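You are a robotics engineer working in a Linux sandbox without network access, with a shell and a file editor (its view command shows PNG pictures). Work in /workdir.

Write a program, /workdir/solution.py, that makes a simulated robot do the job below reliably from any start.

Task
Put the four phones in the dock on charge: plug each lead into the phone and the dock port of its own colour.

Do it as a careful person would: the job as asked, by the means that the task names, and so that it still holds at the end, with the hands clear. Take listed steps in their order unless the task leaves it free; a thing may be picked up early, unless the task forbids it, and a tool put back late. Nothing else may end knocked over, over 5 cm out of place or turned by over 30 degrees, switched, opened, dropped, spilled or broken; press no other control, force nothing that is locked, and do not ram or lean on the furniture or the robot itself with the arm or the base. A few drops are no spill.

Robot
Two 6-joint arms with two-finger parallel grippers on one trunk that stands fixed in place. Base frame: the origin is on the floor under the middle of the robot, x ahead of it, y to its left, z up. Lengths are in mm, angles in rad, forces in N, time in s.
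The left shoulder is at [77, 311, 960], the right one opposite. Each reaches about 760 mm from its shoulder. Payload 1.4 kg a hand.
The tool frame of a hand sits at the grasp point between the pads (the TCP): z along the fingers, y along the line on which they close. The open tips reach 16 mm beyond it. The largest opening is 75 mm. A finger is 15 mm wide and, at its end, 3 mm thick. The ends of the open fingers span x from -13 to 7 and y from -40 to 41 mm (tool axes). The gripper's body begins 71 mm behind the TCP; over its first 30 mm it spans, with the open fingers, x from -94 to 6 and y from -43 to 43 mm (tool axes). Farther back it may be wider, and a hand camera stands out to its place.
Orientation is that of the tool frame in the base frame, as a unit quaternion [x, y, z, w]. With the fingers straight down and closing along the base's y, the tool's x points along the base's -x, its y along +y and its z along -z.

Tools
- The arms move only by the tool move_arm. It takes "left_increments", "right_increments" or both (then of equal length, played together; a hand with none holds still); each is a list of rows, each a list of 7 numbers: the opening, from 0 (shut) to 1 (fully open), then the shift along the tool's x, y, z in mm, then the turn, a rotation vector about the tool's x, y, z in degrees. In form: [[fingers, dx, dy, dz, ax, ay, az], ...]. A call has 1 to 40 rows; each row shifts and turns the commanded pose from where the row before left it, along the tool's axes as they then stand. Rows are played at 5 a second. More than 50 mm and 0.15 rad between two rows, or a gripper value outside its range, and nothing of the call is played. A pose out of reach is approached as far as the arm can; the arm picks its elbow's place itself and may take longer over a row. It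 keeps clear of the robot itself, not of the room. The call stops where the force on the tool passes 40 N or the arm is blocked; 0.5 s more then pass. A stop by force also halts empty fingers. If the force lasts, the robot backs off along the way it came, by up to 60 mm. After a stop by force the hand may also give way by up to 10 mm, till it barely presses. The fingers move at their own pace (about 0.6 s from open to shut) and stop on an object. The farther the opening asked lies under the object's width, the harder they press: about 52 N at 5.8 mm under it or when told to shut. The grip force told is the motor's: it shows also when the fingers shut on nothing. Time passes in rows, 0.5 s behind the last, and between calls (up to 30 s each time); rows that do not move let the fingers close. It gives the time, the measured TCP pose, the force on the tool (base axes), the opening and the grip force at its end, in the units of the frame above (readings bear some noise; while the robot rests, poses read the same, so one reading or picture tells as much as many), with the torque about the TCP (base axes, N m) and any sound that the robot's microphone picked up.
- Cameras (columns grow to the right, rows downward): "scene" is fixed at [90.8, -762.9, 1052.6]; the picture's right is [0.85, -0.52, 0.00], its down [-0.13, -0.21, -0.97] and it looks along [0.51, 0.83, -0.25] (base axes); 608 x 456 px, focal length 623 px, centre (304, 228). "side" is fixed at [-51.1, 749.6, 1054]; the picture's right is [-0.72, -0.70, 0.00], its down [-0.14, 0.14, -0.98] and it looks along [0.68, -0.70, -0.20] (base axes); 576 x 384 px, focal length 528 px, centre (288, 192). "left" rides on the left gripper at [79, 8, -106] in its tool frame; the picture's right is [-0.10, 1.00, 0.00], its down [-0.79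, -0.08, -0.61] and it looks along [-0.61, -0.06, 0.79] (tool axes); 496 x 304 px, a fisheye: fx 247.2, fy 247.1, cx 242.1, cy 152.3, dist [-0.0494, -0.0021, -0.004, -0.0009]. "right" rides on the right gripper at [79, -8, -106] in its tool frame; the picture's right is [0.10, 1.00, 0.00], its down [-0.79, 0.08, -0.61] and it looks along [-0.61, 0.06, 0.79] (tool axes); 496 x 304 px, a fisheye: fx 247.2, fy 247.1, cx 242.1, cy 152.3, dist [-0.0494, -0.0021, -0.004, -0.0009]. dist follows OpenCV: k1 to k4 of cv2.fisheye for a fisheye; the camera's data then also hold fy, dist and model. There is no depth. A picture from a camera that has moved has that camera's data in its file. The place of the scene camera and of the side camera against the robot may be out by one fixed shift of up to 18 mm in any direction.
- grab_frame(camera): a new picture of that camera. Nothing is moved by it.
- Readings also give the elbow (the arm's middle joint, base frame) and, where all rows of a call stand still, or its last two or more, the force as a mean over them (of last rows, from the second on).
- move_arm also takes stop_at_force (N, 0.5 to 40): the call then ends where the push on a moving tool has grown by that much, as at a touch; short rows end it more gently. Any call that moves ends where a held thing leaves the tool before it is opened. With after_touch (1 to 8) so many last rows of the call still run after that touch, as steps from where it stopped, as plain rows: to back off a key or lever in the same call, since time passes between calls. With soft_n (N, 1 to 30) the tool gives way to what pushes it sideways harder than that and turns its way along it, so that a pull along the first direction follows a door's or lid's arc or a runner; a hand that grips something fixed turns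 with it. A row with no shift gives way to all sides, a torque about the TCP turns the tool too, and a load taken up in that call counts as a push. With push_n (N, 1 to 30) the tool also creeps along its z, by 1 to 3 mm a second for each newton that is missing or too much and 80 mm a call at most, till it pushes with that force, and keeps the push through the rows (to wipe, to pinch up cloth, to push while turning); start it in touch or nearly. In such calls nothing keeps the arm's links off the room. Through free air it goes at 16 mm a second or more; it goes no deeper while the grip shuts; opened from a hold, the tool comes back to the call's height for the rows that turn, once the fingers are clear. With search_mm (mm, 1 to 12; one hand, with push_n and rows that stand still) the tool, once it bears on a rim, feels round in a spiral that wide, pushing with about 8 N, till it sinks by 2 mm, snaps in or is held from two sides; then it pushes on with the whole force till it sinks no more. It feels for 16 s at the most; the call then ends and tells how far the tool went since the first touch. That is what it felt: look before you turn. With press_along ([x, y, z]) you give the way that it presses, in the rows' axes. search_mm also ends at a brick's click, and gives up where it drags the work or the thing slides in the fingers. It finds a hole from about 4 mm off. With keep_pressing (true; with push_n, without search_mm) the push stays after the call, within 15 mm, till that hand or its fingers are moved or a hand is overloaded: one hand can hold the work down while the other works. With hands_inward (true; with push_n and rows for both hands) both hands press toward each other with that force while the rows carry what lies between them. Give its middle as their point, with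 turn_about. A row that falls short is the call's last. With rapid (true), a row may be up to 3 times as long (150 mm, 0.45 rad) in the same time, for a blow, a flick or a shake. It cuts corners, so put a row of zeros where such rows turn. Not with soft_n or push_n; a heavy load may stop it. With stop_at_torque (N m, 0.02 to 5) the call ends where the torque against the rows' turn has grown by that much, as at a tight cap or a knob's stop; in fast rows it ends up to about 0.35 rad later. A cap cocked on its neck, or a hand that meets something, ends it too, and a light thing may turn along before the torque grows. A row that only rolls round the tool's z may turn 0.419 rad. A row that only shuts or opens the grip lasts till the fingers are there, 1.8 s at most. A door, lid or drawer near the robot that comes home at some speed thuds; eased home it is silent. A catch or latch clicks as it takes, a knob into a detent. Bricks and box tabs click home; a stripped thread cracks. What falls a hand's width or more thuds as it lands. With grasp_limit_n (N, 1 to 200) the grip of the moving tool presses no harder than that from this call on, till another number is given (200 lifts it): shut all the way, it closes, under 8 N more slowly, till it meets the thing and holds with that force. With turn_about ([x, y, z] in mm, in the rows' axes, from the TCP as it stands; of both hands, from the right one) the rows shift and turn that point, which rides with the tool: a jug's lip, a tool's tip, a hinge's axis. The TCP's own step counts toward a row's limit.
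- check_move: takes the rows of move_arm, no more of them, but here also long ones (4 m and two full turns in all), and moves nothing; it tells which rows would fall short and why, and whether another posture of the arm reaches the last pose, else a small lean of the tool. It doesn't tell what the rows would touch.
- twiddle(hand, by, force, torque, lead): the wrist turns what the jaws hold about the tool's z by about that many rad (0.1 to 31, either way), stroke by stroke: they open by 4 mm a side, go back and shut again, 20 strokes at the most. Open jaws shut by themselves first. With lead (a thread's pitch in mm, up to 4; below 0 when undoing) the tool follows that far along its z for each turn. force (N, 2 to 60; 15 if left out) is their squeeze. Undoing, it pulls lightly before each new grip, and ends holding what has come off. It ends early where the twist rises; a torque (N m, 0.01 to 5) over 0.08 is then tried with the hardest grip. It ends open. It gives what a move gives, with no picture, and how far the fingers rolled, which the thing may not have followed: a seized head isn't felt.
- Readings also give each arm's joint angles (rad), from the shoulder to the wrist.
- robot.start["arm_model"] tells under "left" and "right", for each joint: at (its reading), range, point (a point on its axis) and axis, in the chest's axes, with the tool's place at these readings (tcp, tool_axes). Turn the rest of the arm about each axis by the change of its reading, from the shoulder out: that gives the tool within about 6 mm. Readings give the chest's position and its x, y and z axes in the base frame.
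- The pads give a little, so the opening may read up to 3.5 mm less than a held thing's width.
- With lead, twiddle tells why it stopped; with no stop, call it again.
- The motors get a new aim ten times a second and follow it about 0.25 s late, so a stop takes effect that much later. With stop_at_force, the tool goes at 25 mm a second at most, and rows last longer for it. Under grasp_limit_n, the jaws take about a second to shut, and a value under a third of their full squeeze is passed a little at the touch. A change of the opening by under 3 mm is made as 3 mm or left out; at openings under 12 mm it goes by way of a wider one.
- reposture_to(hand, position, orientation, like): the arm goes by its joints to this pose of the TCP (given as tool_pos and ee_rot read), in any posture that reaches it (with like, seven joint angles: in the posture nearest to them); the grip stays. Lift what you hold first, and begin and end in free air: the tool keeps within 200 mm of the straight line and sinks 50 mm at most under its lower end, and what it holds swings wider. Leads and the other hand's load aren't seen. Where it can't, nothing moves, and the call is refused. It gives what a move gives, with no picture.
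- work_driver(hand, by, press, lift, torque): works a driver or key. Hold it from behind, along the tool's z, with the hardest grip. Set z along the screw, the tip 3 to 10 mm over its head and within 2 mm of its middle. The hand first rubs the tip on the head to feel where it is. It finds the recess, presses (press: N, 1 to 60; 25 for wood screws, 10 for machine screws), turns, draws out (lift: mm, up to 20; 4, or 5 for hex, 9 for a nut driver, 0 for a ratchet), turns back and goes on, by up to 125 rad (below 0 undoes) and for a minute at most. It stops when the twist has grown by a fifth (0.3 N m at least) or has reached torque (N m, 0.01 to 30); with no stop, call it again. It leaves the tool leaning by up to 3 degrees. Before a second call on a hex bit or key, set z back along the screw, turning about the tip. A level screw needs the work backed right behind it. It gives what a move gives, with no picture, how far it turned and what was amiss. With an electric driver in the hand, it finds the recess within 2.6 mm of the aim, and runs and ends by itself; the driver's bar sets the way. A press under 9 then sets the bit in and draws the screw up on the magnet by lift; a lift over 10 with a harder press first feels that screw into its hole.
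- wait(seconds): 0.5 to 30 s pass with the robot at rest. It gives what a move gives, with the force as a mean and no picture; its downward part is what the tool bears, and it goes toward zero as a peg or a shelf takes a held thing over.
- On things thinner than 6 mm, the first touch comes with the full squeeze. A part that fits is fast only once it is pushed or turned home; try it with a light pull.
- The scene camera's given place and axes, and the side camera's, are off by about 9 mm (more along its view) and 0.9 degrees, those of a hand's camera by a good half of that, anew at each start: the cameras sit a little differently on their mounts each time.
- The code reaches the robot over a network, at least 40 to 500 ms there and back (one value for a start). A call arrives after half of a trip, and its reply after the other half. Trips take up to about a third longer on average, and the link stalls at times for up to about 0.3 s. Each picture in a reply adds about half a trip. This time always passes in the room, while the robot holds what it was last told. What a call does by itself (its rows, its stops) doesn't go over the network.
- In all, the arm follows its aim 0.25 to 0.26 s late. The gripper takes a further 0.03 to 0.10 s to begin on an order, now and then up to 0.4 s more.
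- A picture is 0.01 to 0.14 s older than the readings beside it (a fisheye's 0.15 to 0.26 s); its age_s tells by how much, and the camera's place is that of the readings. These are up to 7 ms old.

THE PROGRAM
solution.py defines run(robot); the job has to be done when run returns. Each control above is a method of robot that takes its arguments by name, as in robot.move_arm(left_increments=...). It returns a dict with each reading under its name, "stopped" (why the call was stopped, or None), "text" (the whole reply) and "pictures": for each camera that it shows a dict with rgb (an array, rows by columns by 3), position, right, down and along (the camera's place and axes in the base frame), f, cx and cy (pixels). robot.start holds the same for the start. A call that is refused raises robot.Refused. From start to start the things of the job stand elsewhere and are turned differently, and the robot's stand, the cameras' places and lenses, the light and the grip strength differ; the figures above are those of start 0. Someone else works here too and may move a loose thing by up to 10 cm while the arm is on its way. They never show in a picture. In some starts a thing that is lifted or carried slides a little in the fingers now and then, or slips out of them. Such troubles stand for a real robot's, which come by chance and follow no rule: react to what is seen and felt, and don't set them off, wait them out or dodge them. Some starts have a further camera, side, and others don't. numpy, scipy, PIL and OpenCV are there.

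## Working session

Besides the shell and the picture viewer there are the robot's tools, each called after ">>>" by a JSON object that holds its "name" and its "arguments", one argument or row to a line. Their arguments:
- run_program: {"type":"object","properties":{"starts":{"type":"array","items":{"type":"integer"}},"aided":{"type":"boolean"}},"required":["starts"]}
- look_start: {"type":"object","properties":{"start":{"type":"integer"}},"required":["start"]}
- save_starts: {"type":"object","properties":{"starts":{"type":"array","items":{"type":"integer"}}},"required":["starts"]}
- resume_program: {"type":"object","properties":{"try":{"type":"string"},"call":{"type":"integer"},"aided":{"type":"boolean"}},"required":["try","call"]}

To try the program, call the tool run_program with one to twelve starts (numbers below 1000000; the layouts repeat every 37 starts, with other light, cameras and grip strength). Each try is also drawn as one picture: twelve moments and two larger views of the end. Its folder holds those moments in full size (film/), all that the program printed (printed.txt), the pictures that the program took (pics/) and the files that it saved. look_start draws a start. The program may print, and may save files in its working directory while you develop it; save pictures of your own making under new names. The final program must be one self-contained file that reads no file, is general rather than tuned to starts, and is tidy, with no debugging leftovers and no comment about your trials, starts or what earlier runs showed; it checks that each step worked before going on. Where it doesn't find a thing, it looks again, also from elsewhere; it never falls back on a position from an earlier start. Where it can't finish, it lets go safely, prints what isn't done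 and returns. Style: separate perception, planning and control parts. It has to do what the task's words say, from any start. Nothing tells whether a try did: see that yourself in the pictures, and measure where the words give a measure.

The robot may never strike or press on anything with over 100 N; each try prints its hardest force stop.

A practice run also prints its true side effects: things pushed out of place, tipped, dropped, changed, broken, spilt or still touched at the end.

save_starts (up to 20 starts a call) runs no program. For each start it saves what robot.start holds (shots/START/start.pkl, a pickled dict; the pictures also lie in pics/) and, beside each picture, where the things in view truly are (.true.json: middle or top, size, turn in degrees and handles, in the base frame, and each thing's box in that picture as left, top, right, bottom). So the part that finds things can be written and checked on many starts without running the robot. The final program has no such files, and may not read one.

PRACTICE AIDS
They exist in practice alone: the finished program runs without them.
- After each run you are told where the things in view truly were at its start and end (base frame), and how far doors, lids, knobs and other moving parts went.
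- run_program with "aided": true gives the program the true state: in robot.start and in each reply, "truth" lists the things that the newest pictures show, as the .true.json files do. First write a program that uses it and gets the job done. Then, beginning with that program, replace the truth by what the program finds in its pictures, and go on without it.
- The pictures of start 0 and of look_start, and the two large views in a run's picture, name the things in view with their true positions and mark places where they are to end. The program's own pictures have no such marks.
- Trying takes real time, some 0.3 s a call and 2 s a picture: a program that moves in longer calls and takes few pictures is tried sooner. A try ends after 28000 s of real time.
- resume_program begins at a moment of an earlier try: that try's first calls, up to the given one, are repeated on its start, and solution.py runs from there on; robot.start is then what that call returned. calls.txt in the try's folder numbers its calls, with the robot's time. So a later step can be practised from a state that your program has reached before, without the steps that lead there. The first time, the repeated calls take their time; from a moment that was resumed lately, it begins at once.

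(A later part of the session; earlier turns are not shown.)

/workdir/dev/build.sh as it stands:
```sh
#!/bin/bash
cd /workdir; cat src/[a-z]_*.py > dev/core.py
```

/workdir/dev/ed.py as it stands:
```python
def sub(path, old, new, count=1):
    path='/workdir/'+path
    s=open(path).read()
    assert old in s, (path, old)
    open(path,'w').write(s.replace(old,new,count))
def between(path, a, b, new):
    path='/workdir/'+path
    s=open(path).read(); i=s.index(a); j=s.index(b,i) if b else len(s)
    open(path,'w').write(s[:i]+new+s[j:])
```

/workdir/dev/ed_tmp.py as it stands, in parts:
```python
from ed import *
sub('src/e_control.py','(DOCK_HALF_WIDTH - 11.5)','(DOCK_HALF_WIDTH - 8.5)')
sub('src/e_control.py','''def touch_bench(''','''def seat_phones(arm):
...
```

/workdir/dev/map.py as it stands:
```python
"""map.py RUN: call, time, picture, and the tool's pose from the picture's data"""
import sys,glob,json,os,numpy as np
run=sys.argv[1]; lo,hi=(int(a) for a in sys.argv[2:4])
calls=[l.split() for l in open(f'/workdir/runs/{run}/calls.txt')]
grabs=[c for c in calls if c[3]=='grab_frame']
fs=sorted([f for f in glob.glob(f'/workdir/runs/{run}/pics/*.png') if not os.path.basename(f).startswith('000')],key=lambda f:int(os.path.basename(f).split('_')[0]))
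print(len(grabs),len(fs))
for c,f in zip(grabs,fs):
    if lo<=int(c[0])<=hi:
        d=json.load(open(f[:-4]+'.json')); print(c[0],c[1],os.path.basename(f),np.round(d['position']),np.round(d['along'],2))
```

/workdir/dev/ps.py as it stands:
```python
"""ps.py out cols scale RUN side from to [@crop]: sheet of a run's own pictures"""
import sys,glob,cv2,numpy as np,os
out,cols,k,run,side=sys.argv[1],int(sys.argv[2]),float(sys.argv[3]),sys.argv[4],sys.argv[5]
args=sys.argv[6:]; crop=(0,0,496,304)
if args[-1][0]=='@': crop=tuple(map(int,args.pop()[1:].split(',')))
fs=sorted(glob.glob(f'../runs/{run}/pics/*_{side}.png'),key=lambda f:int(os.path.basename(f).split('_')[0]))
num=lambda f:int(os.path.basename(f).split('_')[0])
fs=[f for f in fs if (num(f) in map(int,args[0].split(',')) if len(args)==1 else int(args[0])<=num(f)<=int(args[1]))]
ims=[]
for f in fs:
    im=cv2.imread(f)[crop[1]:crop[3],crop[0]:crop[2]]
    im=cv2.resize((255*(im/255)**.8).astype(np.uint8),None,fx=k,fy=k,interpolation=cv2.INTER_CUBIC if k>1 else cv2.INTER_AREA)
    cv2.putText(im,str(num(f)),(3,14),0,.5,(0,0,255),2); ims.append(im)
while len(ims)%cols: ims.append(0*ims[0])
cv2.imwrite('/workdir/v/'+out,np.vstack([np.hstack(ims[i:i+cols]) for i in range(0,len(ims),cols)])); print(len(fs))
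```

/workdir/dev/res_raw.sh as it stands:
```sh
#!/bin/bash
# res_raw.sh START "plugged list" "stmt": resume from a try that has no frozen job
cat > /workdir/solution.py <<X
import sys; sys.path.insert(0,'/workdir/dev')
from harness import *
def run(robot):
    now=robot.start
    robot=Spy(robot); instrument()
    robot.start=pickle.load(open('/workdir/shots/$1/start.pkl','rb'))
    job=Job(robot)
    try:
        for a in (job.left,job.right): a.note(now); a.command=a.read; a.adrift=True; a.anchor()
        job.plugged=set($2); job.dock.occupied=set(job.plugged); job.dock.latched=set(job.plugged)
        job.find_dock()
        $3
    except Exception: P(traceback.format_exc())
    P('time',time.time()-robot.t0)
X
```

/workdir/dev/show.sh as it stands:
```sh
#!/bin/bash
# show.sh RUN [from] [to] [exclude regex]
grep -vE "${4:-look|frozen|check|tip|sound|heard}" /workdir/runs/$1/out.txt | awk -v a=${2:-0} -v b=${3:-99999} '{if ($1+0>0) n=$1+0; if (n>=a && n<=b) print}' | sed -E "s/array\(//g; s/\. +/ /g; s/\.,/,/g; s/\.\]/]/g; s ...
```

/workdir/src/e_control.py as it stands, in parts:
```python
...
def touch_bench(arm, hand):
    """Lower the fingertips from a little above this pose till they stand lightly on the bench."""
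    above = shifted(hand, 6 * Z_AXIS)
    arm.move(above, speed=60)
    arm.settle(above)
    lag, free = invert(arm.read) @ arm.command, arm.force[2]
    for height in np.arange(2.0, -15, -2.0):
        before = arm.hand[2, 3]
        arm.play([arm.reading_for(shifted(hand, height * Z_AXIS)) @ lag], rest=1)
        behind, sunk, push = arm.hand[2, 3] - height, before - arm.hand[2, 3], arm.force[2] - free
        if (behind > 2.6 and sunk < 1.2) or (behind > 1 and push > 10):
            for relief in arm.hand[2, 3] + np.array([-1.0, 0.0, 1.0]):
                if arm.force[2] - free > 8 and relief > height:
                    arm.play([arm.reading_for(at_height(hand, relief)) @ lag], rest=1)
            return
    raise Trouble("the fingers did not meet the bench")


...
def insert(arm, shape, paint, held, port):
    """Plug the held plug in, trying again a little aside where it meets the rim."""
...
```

View /workdir/v/a353.png

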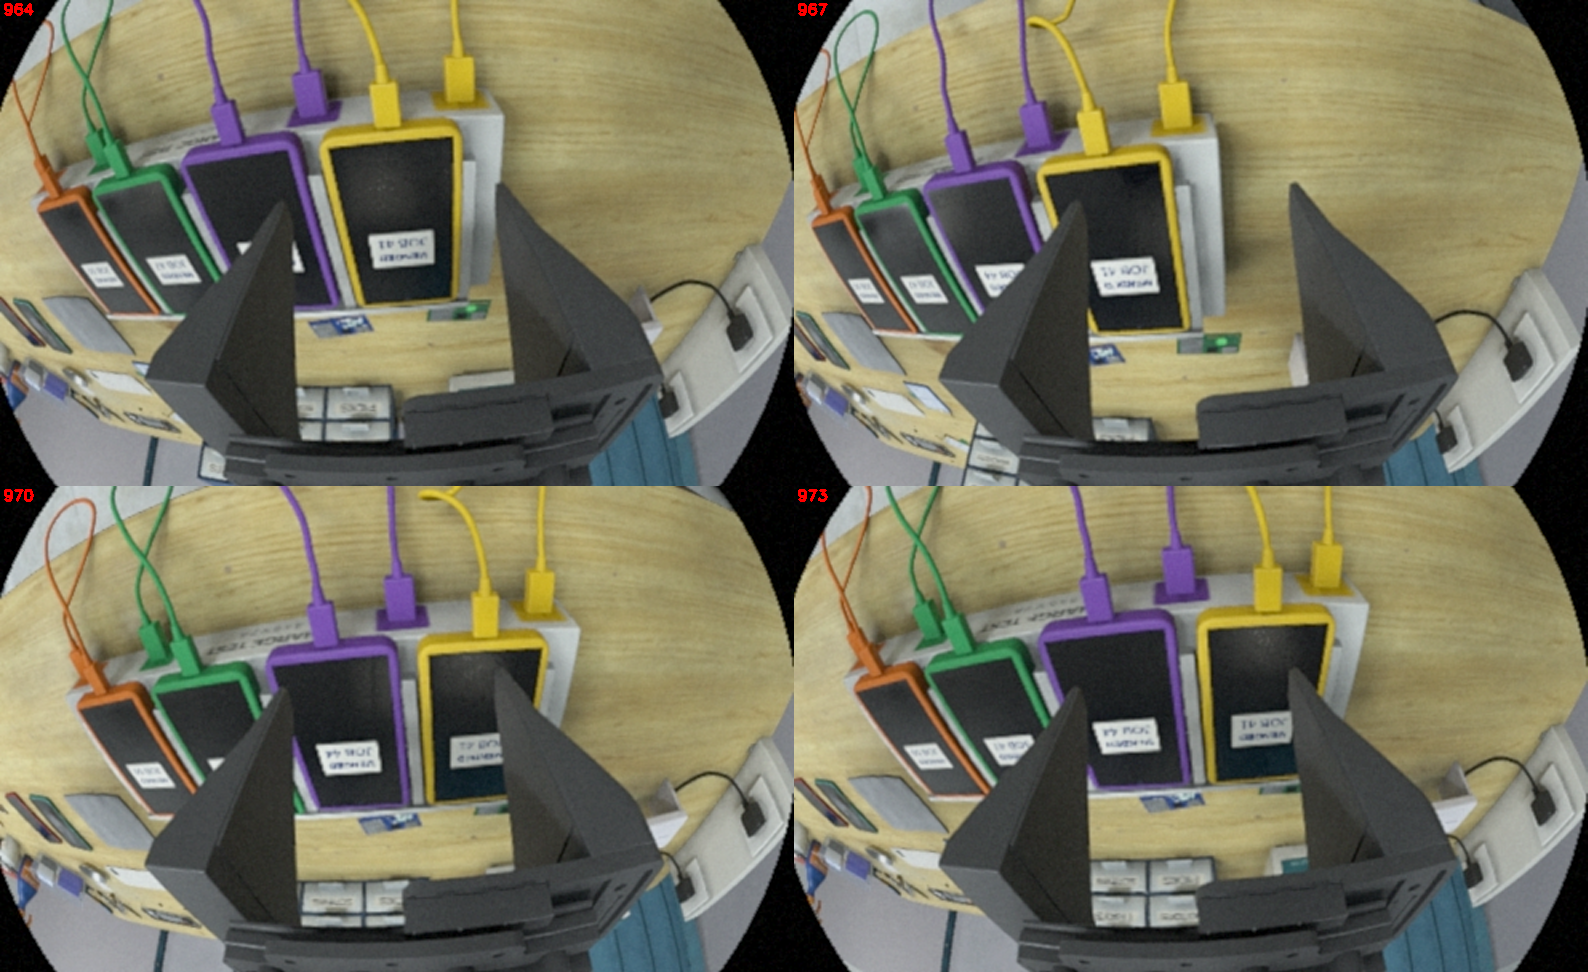

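```bash
cd /workdir; python3 dev/map.py 092_start357 40 812 | grep right | cut -c1-80 | head -70; grep -n reposture runs/092_start357/calls.txt
```

```text
40 54.4 047_right.png [285. -44. 932.] [ 0.7   0.32 -0.64]
53 71.8 063_right.png [ 341. -103.  990.] [ 0.66  0.02 -0.75]
56 75.3 066_right.png [ 344. -102.  990.] [ 0.64  0.02 -0.77]
103 156.1 124_right.png [366.  14. 897.] [ 0.76  0.02 -0.65]
194 285.2 225_right.png [389.  13. 878.] [ 0.61  0.65 -0.46]
258 398.6 295_right.png [384.  13. 877.] [ 0.61  0.64 -0.47]
322 492.2 363_right.png [367.  79. 855.] [ 0.6   0.76 -0.26]
367 556.7 411_right.png [ 342. -102.  991.] [ 0.65  0.02 -0.76]
373 563.1 417_right.png [503. -52. 821.] [ 0.94  0.11 -0.31]
378 568.6 422_right.png [501. -49. 794.] [ 0.95  0.09 -0.3 ]
386 578.1 430_right.png [497. -51. 791.] [ 0.94  0.12 -0.31]
395 588.6 440_right.png [501. -48. 798.] [ 0.95  0.1  -0.31]
409 608.7 454_right.png [ 341. -105.  990.] [ 0.65  0.02 -0.76]
415 615.2 460_right.png [505. -54. 819.] [ 0.93  0.18 -0.31]
421 621.6 467_right.png [504. -52. 798.] [ 0.94  0.16 -0.3 ]
429 631.4 475_right.png [495. -64. 793.] [ 0.92  0.23 -0.3 ]
437 641.3 483_right.png [500. -60. 797.] [ 0.93  0.2  -0.31]
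451 661.4 498_right.png [ 341. -105.  990.] [ 0.65  0.02 -0.76]
457 667.8 504_right.png [508. -52. 823.] [ 0.93  0.2  -0.31]
464 675.4 511_right.png [502. -50. 792.] [ 0.93  0.18 -0.31]
476 694.9 524_right.png [ 342. -104.  988.] [ 0.64  0.02 -0.77]
479 700.1 527_right.png [471. -67. 818.] [ 0.93  0.14 -0.35]
488 709.6 536_right.png [467. -64. 792.] [ 0.93  0.11 -0.34]
502 752.1 551_right.png [222.  68. 813.] [ 0.93  0.   -0.37]
505 756.7 554_right.png [233. 111. 813.] [ 0.93 -0.   -0.36]
509 760.2 558_right.png [240. 106. 814.] [ 0.93  0.   -0.37]
511 761.6 561_right.png [238. 108. 813.] [ 0.93 -0.   -0.37]
515 765.2 565_right.png [237. 108. 812.] [ 0.92  0.01 -0.38]
519 768.7 569_right.png [239. 109. 814.] [ 0.93 -0.   -0.37]
527 777.5 577_right.png [245. 106. 814.] [ 0.93 -0.   -0.36]
529 779.7 579_right.png [249. 108. 814.] [ 0.93 -0.02 -0.37]
531 781.5 581_right.png [251. 106. 813.] [ 0.93 -0.02 -0.36]
545 804.6 596_right.png [336. -24. 963.] [ 0.51  0.04 -0.86]
548 807.2 599_right.png [309.  12. 988.] [ 0.56  0.03 -0.83]
551 814.0 602_right.png [284.   8. 819.] [ 0.57 -0.73 -0.38]
557 820.4 608_right.png [286.   2. 794.] [ 0.6  -0.7  -0.39]
564 828.7 615_right.png [280.   5. 792.] [ 0.61 -0.69 -0.39]
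569 834.9 620_right.png [283.   3. 794.] [ 0.6  -0.7  -0.38]
581 856.8 633_right.png [237. 151. 823.] [ 0.93 -0.02 -0.36]
584 859.8 636_right.png [243. 151. 837.] [ 0.94 -0.01 -0.33]
588 863.4 640_right.png [247. 148. 836.] [ 0.94 -0.   -0.34]
592 866.9 644_right.png [248. 148. 837.] [ 0.94 -0.01 -0.33]
596 870.5 648_right.png [248. 149. 837.] [ 0.94 -0.01 -0.33]
600 874.4 652_right.png [248. 148. 836.] [ 0.94 -0.01 -0.33]
604 878.0 656_right.png [249. 148. 838.] [ 0.94 -0.01 -0.33]
608 881.5 660_right.png [249. 148. 837.] [ 0.94 -0.01 -0.33]
614 888.3 666_right.png [253. 147. 837.] [ 0.94 -0.02 -0.33]
616 890.5 668_right.png [256. 147. 838.] [ 0.94 -0.03 -0.33]
618 892.5 671_right.png [258. 145. 839.] [ 0.94 -0.03 -0.33]
620 894.3 673_right.png [263. 142. 839.] [ 0.95 -0.03 -0.32]
626 905.4 679_right.png [238. 151. 823.] [ 0.93 -0.02 -0.35]
629 908.7 682_right.png [253. 146. 830.] [ 0.95  0.02 -0.3 ]
632 911.6 685_right.png [257. 139. 838.] [ 0.94  0.03 -0.35]
636 915.2 689_right.png [258. 138. 837.] [ 0.93  0.03 -0.35]
640 919.0 693_right.png [258. 138. 838.] [ 0.94  0.03 -0.35]
646 925.7 699_right.png [263. 138. 839.] [ 0.94  0.02 -0.35]
648 927.9 701_right.png [266. 138. 840.] [ 0.94  0.01 -0.34]
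650 929.9 703_right.png [267. 137. 839.] [ 0.94  0.01 -0.34]
665 953.1 719_right.png [330. -32. 959.] [ 0.57  0.05 -0.82]
668 956.2 722_right.png [ 346. -109.  987.] [ 0.69  0.03 -0.73]
671 962.5 725_right.png [354. -84. 822.] [ 0.81 -0.5  -0.32]
680 972.5 734_right.png [356. -84. 790.] [ 0.78 -0.51 -0.36]
695 1022.4 750_right.png [232. -23. 799.] [ 0.95  0.02 -0.3 ]
698 1026.2 753_right.png [242.  19. 801.] [ 0.95  0.02 -0.3 ]
700 1028.0 755_right.png [246.  15. 808.] [ 0.94  0.03 -0.35]
709 1038.1 764_right.png [254.  14. 809.] [ 0.94  0.02 -0.35]
711 1040.3 766_right.png [256.  15. 810.] [ 0.94  0.01 -0.35]
725 1063.8 781_right.png [314.   8. 957.] [ 0.65  0.05 -0.76]
728 1066.4 784_right.png [309. -21. 982.] [ 0.61  0.04 -0.79]
731 1073.6 787_right.png [297. -60. 816.] [ 0.54 -0.77 -0.35]
659:659 945.0 s reposture_to
784:784 1150.8 s reposture_to
```

```bash
cd /workdir/dev; python3 ps.py a357.png 4 0.78 092_start357 right 63,411,417,422,430,440,454,460,467,475,483,498,504,511,524,527,536,633,636,660,668,673,679,682,685,693,703,719
```

```text
28
```

View /workdir/v/a357.png

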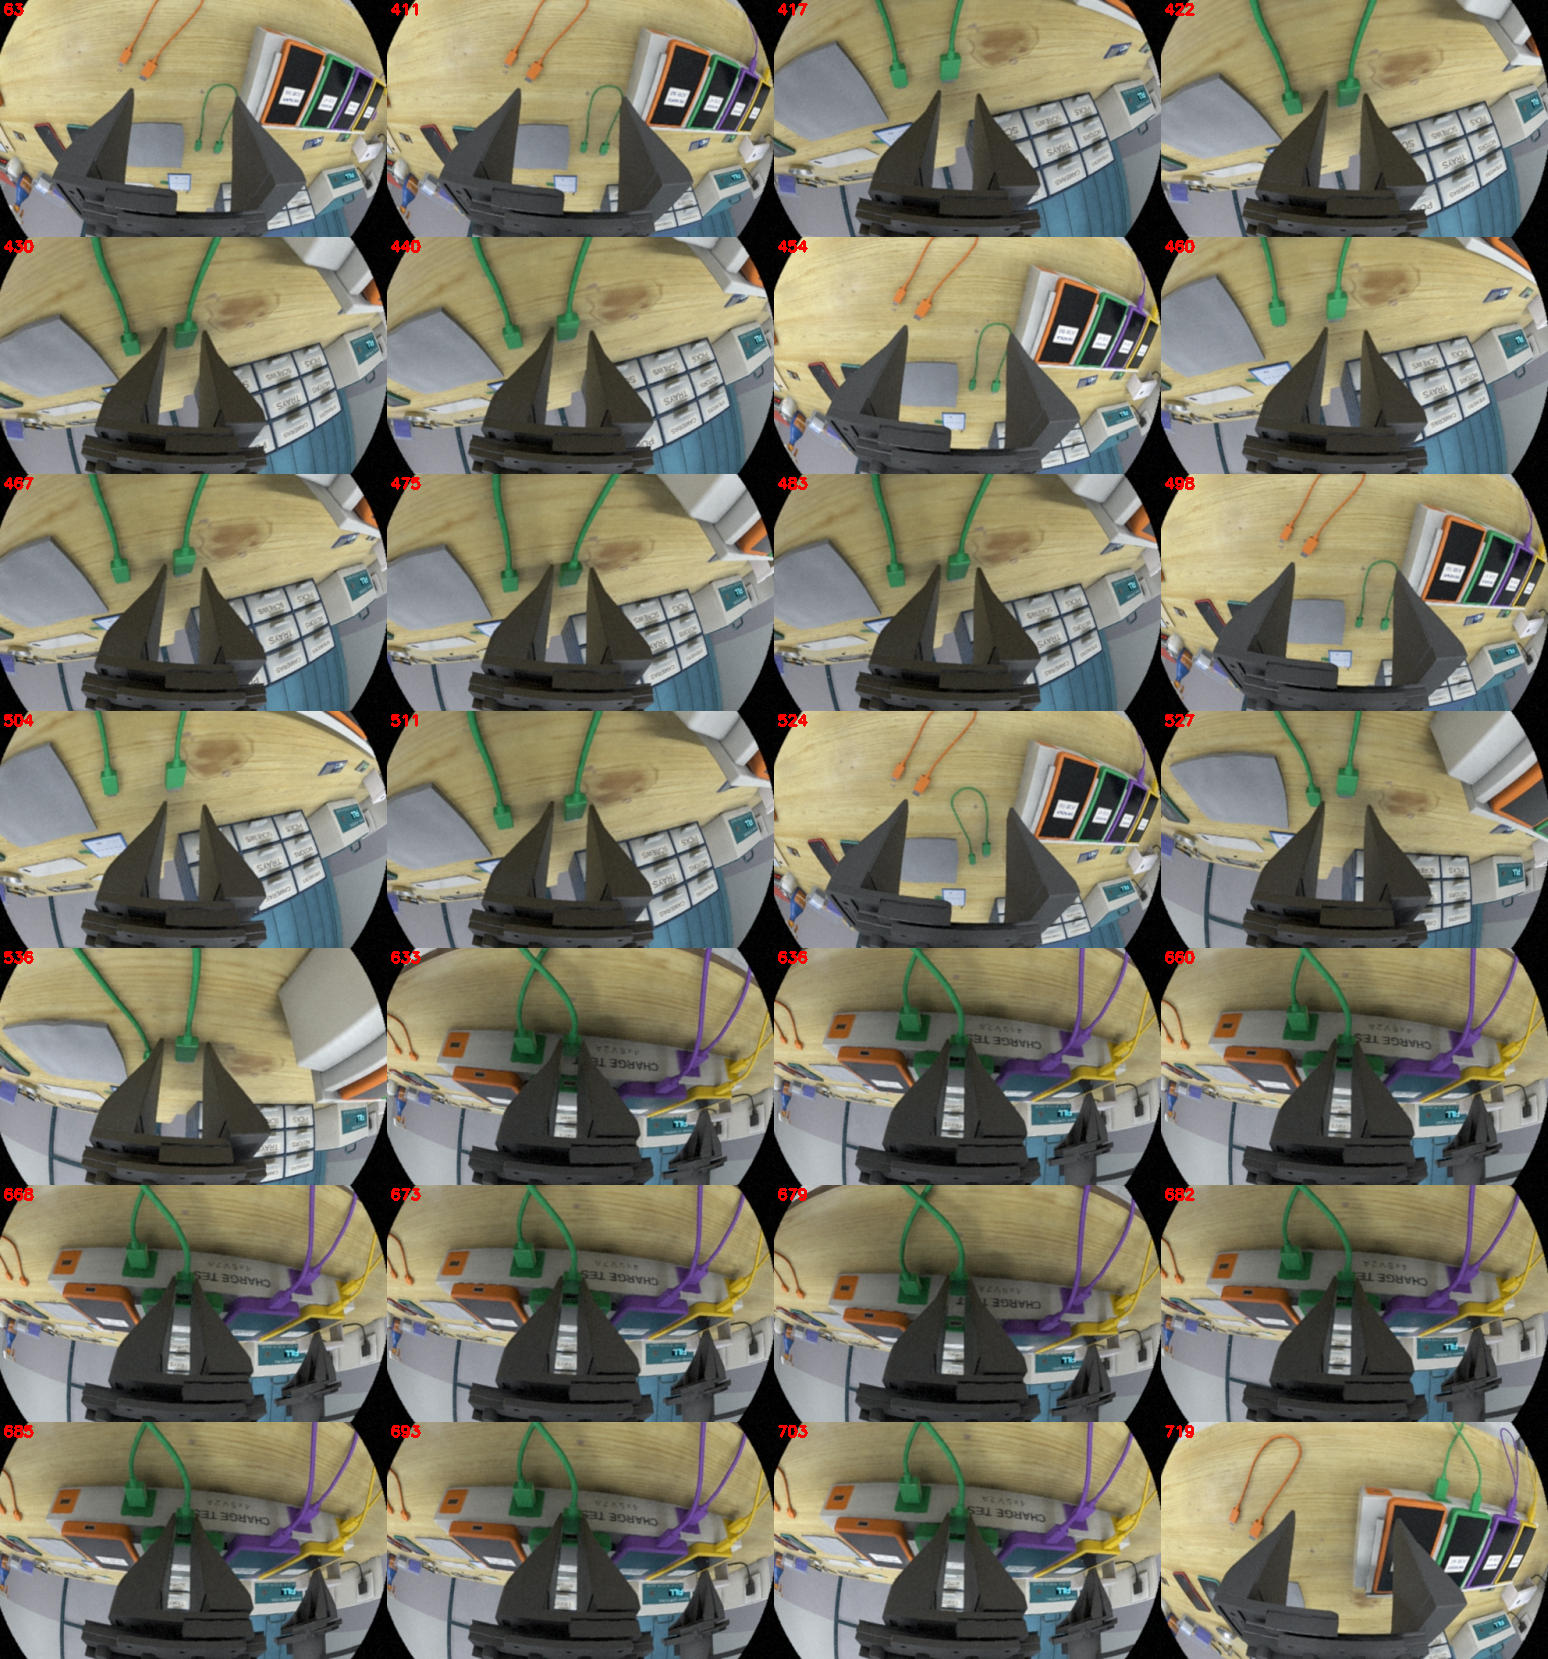

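```bash
cd /workdir; cat runs/07[5-9]*/out.txt runs/08*/out.txt 2>/dev/null | grep " touch " | sed -E 's/[][]/ /g' | awk '{z=$5; b=int(z+100.5)-100; c[b]++} END{for (k in c) print k,c[k]}' | sort -n; grep -H " touch " runs/07[5-9]*/out.txt runs/08*/out.txt | sed -E 's/[][]/ /g; s/ +/ /g; s/runs.//; s/.out.txt//' | awk '$6>3.5' | head -40
```

```text
-5 4
-3 1
-2 18
-1 58
0 149
1 436
2 211
3 35
4 21
5 15
6 7
7 6
8 1
9 1
075_start150: 481 touch -35.5 163.1 3.6 18.8 -29.4 -10.3 aim -35.9 162.5 -5. 2.4 8. 
075_start150: 488 touch -37.2 157.8 3.7 17.5 -29.7 -10.9 aim -37.9 157.6 -3.1 0.6 7. 
075_start150: 493 touch -37.6 152.6 3.9 19. -29.6 -10.5 aim -37.5 151.7 -2. 1.1 3.9 
075_start150: 526 touch -38.7 154.1 3.7 13.1 -29.6 -10.2 aim -38.9 153.3 -4.3 2. 6.5 
076_start135: 379 touch 236.1 -197.9 6. -10.1 -28.2 19.5 aim 236.4 -197.8 0. -0.7 2.4 
076_start135: 384 touch 231.9 -198.3 7.3 -7.7 -28.7 20. aim 231.4 -198. 6. 3. -1. 
076_start135: 440 touch 95.1 -230.6 5.1 2.4 -39.6 11.8 aim 93.4 -231.6 -4.1 -1.3 5.6 
076_start135: 458 touch 126.8 -205.8 4.8 31.8 -28.7 20.1 aim 128.2 -205.9 2.6 -0.8 4.2 
076_start135: 463 touch 130.6 -225.6 8.5 26.8 -28.6 19.4 aim 131.1 -225.2 1.3 0.7 0.3 
076_start135: 486 touch 142.3 -223.1 7.3 23.5 -30. 10.2 aim 141.6 -223.8 0.2 0.4 0.2 
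076_start135: 512 touch 147.3 -216.7 6.9 22.4 -29.9 10.5 aim 146.1 -217.3 -4. -1.5 1.1 
076_start135: 516 touch 141.2 -222.3 7.1 21. -30. 10.5 aim 139.9 -222.9 -0.1 1.7 1.5 
076_start135: 623 touch -15.3 -285.9 4.7 -49.7 -30.3 0. aim -16.6 -284.9 -1.1 2.6 6.2 
076_start135: 629 touch -22.7 -280.8 4. -46.2 -30.2 -0.2 aim -23.3 -279.6 0.5 -0.2 3.7 
076_start139: 58 touch -109.1 344.7 3.7 74.6 -18.1 0.1 aim -108.9 344.7 1.2 1.6 3.5 
076_start139: 66 touch -107.1 465. 4.4 85. -18.1 0. aim -106.7 464.7 0.7 -0.2 3.4 
076_start140: 274 touch 130.1 224.8 3.9 8. -17.5 -9.7 aim 131. 224.6 -4. -0.1 4.7 
076_start140: 282 touch 135.3 236.6 3.8 8.8 -17.6 -9.4 aim 134.6 236.1 -3.8 -0.1 4.4 
076_start140: 1325 touch -62.2 -215. 3.7 -54.7 -31.7 -0.4 aim -63.3 -213. -1.8 0.3 12.9 
076_start141: 335 touch 44.3 -222.1 4.6 -1.1 -17.8 9.7 aim 44.6 -222.4 0.7 -0.7 8.3 
076_start141: 344 touch 48.6 -231.9 5.1 1.8 -17.6 9.1 aim 48. -231.6 -3. -0.3 2.5 
076_start143: 99 touch 168.5 229.2 3.6 -6.3 -17.6 -9.5 aim 169.5 228.8 -2.7 -0.3 2.8 
076_start144: 457 touch 5.9 -311.3 3.6 -63.3 -18.2 -0.1 aim 6. -311.9 -0.2 -0.8 5. 
076_start144: 463 touch 3.6 -308. 3.7 -62.4 -17.8 0.1 aim 3.9 -308.5 -3. -1. 6.2 
076_start145: 415 touch 7.5 -311.6 3.8 -59.7 -30.2 -0.2 aim 7.6 -311. -3.5 -0.1 8.1 
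078_start184: 282 touch -21.2 253. 4.7 61.4 -30. 0.6 aim -20.4 252.5 -1.8 0.3 3.2 
078_start190: 94 touch 137.8 230.1 6.1 -0.3 -17.9 -9.3 aim 137. 230.4 -3.5 -0.4 0.9 
079_start184: 254 touch -16.7 253.7 4.3 70.1 -30.2 0. aim -16.4 253.2 1.2 0.2 2.7 
079_start190: 93 touch 137.6 230.4 5.6 0.1 -18. -9.5 aim 137.7 230.3 -1.2 -0.3 0.7 
080_start194: 333 touch 95.9 -210.1 4.4 -7.6 -17.2 17.7 aim 96. -209.6 -1.4 0.2 3.2 
080_start194: 339 touch 97. -210.1 4.9 -7.2 -16.9 17.7 aim 97.9 -210.6 0. -0.4 3.4 
080_start194: 344 touch 99.7 -237.2 8.4 -7.9 -17.2 17.9 aim 98.4 -236.6 -3.4 0.5 0.6 
080_start199: 674 touch 144.8 -231.5 4.8 -0.5 -30.5 -0.7 aim 143.7 -230.2 -0.8 0.3 8.5 
080_start220: 183 touch -19.5 245.7 5.7 58.9 -18.1 0.2 aim -19.5 243.3 -1.5 -1.5 16.6 
080_start221: 174 touch -12. 254.5 5.2 57.8 -30.4 0.6 aim -11.4 253.5 0.6 -0.9 3.3 
080_start221: 191 touch -11.3 253.4 4.1 58.5 -30.2 -0.1 aim -11.8 253.6 -2.8 -0.7 5.6 
081_start236: 586 touch 158.6 -197.5 4.6 -3.1 -17.2 17.8 aim 158.9 -197.8 -3. -1.5 3.3 
081_start236: 593 touch 160.2 -233.9 7. -4.3 -17.2 17.4 aim 160.6 -233.7 -0.3 -0.5 0.1 
081_start243: 223 touch 82.2 216. 4.2 13.5 -5.6 -9. aim 81. 215.2 -2.2 -0.5 4.3 
081_start243: 229 touch 84.5 235.1 7.3 11.8 -6.1 -9. aim 82.3 234.9 5.9 0.5 -1.2 
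```

```bash
cd /workdir; mkdir -p bak/src_092; cp src/*.py bak/src_092/; cat > /tmp/e.py <<'X'
import sys; sys.path.insert(0,'/workdir/dev')
from ed import sub
sub('src/e_control.py','''        if (behind > 2.6 and sunk < 1.2) or (behind > 1 and push > 10):
''','''        # A stretched arm sticks at first, so a stall counts only once the aim is under the bench.
        if (height < 0 and behind > 2.6 and sunk < 1.2) or (behind > 1 and push > 10):
''')
X
python3 /tmp/e.py; bash dev/build.sh; bash dev/res_raw.sh 357 "[(1,WIDE),(1,SLIM),(0,WIDE),(0,SLIM)]" "job.connect(2); P('plugged',len(job.plugged))"; sed -n 358,368p runs/092_start357/calls.txt
```

```text
358 543.8 s check_move
359 545.9 s move_arm
360 546.0 s check_move
361 549.9 s move_arm
362 550.1 s grab_frame
363 550.6 s check_move
364 553.3 s move_arm
365 553.5 s check_move
366 556.6 s move_arm
367 556.7 s grab_frame
368 558.4 s check_move
```

>>> {"name": "save_starts", "arguments": {
  "starts": [357,353]
}}

```text
shots/357: start.pkl, pics/000_scene.true.json, pics/000_right.true.json, pics/000_left.true.json, pics/000_side.true.json
shots/353: start.pkl, pics/000_scene.true.json, pics/000_right.true.json, pics/000_left.true.json, pics/000_side.true.json
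```

>>> {"name": "resume_program", "arguments": {
  "try": "092_start357",
  "call": 367,
  "aided": true
}}

```text
start 357: the program ran to its end; ended at 971 s after 292 calls; force stops 0; side effects: none; picture: runs/094_start357/film.png
truly, at the start (base frame, mm): yellow lead middle [361.0, 465.0, 722.0]; wide yellow plug middle [443.0, 497.0, 724.0], turned -82.0 degrees; slim yellow plug middle [449.0, 455.0, 724.0], turned -82.0 degrees; purple lead middle [457.0, 410.0, 722.0]; wide purple plug middle [540.0, 440.0, 724.0], turned -84.0 degrees; slim purple plug middle [544.0, 398.0, 724.0], turned -84.0 degrees; green lead middle [551.0, -51.0, 722.0]; wide green plug middle [639.0, -39.0, 724.0], turned -96.0 degrees; slim green plug middle [635.0, -81.0, 724.0], turned -96.0 degrees; orange lead middle [389.0, -133.0, 722.0]; wide orange plug middle [471.0, -164.0, 724.0], turned -125.0 degrees; slim orange plug middle [447.0, -199.0, 724.0], turned -125.0 degrees; orange phone middle [467.0, 47.0, 771.0], turned -94.0 degrees; green phone middle [473.0, 129.0, 771.0], turned -94.0 degrees; charging dock middle [479.0, 170.0, 748.0], turned -94.0 degrees; purple phone middle [478.0, 211.0, 771.0], turned -94.0 degrees
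truly, at the end (base frame, mm): yellow lead middle [322.0, 319.0, 738.0]; wide yellow plug middle [405.0, 339.0, 742.0], turned -94.0 degrees; slim yellow plug middle [402.0, 299.0, 771.0], turned -94.0 degrees; purple lead middle [317.0, 237.0, 735.0]; wide purple plug middle [399.0, 258.0, 742.0], turned -94.0 degrees; slim purple plug middle [397.0, 217.0, 771.0], turned -94.0 degrees; green lead middle [312.0, 123.0, 742.0]; wide green plug middle [388.0, 94.0, 742.0], turned -94.0 degrees; slim green plug middle [391.0, 134.0, 771.0], turned -94.0 degrees; orange lead middle [387.0, -134.0, 724.0]; wide orange plug middle [470.0, -163.0, 724.0], turned -124.0 degrees; slim orange plug middle [447.0, -199.0, 724.0], turned -125.0 degrees; orange phone middle [467.0, 47.0, 771.0], turned -94.0 degrees; green phone middle [473.0, 129.0, 771.0], turned -94.0 degrees; yellow phone middle [485.0, 293.0, 771.0], turned -94.0 degrees; curing lamp key middle [645.0, 440.0, 784.0], slid to -0.0 (shut 0.0, open 2.0)
truly, parts that move: curing lamp key slides from 0 (shut) to 2 (open) mm: -0 at the start, -0 to -0 on the way, -0 at the end; new phone battery pull tab turns from -9 (shut) to 180 (open) degrees: -9 at the start, -9 to -9 on the way, -9 at the end
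Setback: the plug would not go in.
```

```bash
cd /workdir; bash dev/show.sh 094_start357 0 9999 "look|frozen|check" | head -120
```

```text
20 located left [396.5 179.4 716.4 -3.7 -0 0.1 0.9 1 0.8 -2.6] [-2.4 -5.1 -5.5]
40 located right [394.3 173.7 721.9 -3.9 -0.3 0.1 0.4 2.6 -0.5 -1.4] [2 3.1 5.9]
== connect 2 t 25
42 takers llllrrrr
 45 plugs green [(slim, [261, -239, 4, 1], 0.75, 401), (wide, [262, -197, 4, 2], 0.78, 408)]
 45 plan grip wide fussy None
 49 plan shift wide fussy [240 -197 5 -8 -29 19] 25.0 [200 -222 5 -8 -29 19]
 51 plugs green [(slim, [262, -239, 3, -3], 0.74, 167), (wide, [263, -195, 3, -1], 0.7, 170)]
 57 touch [238.5 -195.4 5.8 -10.8 -28.5 19.5] aim [238.7 -194.8] [-6.5 -3.2 4 ]
59 picked wide w 14.8 [-0.4 -1 -0 ] (0.8, 0.8)
 68 touch [201.6 -221 7.4 -8.1 -29.1 19.6] aim [200.2 -222.1] [-6.6 -1.5 4.3]
70 put down [200.2 -222.1 4.5 -8 -28.6 19.4]
 75 plugs green [(wide, [226, -220, 4, 7], 0.84, 379), (slim, [254, -238, 4, 13], 0.81, 396)]
 76 grip [204 -223 0 7 -30 0] 30.0
 78 plugs green [(wide, [225, -218, 4, 4], 0.88, 169)]
 84 touch [200.8 -220.7 0.1 4.4 -30 -0.4] aim [200.8 -219.9] [-0.2 -0.8 7.6]
86 picked wide w 14.8 [1.2 -1 -0 ] (0.86, 0.89)
 88 carry [[225, -220, 130], [-5, -261, 319], [-5, -261, 295], [-17, -202, 260], [-29, -138, 205], [-39, -89, 130], [-23, -123, 72], [-23, -123, 22]]
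100 hold [67.5 83 50.7 -0.1 -9.5 0.4] [-1.3 -0.1 22.1]
 101 in hand [-0.4 -0.8 0 ] ([-37, -125, 21], 1, 89)
 111 lined up [-2.1 -0.2 -0 0 -0 0.1] (88, 0.96) [1.2 0.7 0.3] ([-24, -83, 22], 0, 88)
 113 tip~ [-0.6 0.8 -0.1] F [-1.8 -3.5 0.1]
 114 tip~ [0.5 0.3 -0.2] F [-2.8 -4.4 2 ]
 116 tip~ [1.6 -0 0.5] F [2.1 5 1.1]
 118 tip~ [2.5 -0.4 -0.4] F [-5.5 -4.2 3 ]
 120 tip [3.3 -0.1 0.1 0.6 -0.2 0.2] F [-6.5 3.4 2.6] ([-19, -83, 22], 1, 89)
 122 tip [5.3 -0 0.1 -0 -0.3 -0 ] F [-12.9 1.7 2.5] ([-17, -82, 22], 0, 89)
 123 heard: snap
 124 pushed True [-2.8 1.2 3.1] ([-13, -82, 22], 1, 88)
136 seated wide green -0.1 (0.68, 0.79) {wide: ([-13, -82, 22], 0, 89), slim: ([-18, -283, 5], -49, 87)}
 139 plugs green [(slim, [-9, -294, 4, -51], 0.78, 297)]
 139 plan grip slim fussy None
 140 grip [-21 -279 0 -51 -30 0] 27.0
 142 plugs green [(slim, [-7, -295, 3, -49], 0.89, 171)]
 148 touch [-20.4 -279.4 4 -48.6 -30.1 0.1] aim [-20.9 -279.4] [-2 0.6 6.3]
 156 touch [-24.8 -275.9 4 -50.5 -30.8 0 ] aim [-24.5 -275.1] [0.8 1.7 4 ]
158 picked slim w 11.8 [-1.8 -1.2 0.7] (0.42, 0.67)
 160 carry [[-11, -286, 72], [-21, -41, 72], [-21, -41, 33]]
167 hold [66.8 164.7 50.5 0.1 -9.1 0.1] [-0.5 0 25.2]
 168 in hand [1.3 1.5 6 ] ([-23, -44, 32], -1, 84)
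 183 lined up [-5.8 0.4 -2.3 0.6 0.6 0 ] (151, 0.86) [-6.7 5.9 -1.1] ([-19, -41, 46], 1, 90)
184 TROUBLE in insert the plug would not go in
 191 touch [-49.2 -40.9 1.6 0 -31.7 -0.5] aim [-50.6 -40.8] [-3 -4.1 4.5]
193 put down [-50.6 -40.8 0 0.1 -31.1 -0.4]
-- recover
 210 plugs green [(slim, [-18, -37, 3, 22], 0.74, 298)]
 211 grip [-36 -45 0 22 -30 0] 27.0
 213 plugs green [(slim, [-15, -38, 2, 20], 0.83, 171)]
 213 plan grip slim fussy None
 217 plan shift slim fussy [-33 -44 2 26 -30 -10] 22.0 [-73 -54 2 26 -30 -10]
 219 plugs green [(slim, [-15, -38, 3, 21], 0.85, 169)]
 226 touch [-34.7 -45.6 3.7 26.4 -29.7 -10.5] aim [-35.1 -45.8] [1.1 3.2 4.4]
228 picked slim w 11.8 [-2 -1.1 0.3] (0.91, 0.91)
 234 touch [-72.5 -53 3.9 25.8 -29.4 -10.5] aim [-72.6 -54.4] [-2.1 -4.1 4.3]
236 put down [-72.6 -54.4 2.2 25.6 -29.6 -10.4]
 241 plugs green [(slim, [-54, -38, 3, 45], 0.84, 310)]
 242 grip [-68 -52 0 45 -30 0] 27.0
 244 plugs green [(slim, [-53, -39, 2, 45], 0.78, 171)]
 250 touch [-68.5 -54.3 0.8 45.2 -29.7 -0.3] aim [-68.2 -53.9] [-3.4 -5.4 7.9]
252 picked slim w 11.8 [-0.5 -1 -0.1] (0.88, 0.88)
 254 carry [[-56, -38, 72], [-21, -41, 72], [-21, -41, 33]]
261 hold [66.3 164.3 50.1 0.2 -9.2 0.5] [-0.9 -0.1 26.8]
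 262 in hand [0.3 -0.2 4.5] ([-35, -44, 34], 0, 83)
 268 lined up [-1.7 -0.1 0.3 0 -0.1 0.1] (154, 0.88) [-2.3 -3.3 0.1] ([-22, -42, 51], 0, 88)
 270 tip~ [-0.2 0.3 -0.2] F [-0.5 0.6 0.7]
 272 tip~ [0.3 -0.2 0.2] F [-2.8 -1.6 4.2]
 274 tip~ [1.4 -0.7 0 ] F [-4.9 -4.1 4.8]
 276 tip [2.4 -0.1 0.8 0.3 -0.2 0.2] F [-8 -2 1.4] ([-18, -41, 52], 0, 88)
 278 tip [4.3 -0.3 0.7 -0.1 -0.3 -0.1] F [-15.7 -3.1 2.9] ([-16, -41, 52], 0, 88)
 279 heard: snap
 280 pushed True [-5 -3.5 3.7] ([-13, -42, 52], 0, 88)
292 seated slim green -0.5 (0.94, 0.94) {wide: ([-13, -82, 22], 0, 90), slim: ([-13, -42, 51], 0, 90)}
plugged 6
time 281.5296986103058
```

```bash
cd /workdir; cp dev/core.py solution.py; python3 -m py_compile solution.py; mkdir -p bak/src_095; cp src/*.py bak/src_095/
```

```text
(no output)
```

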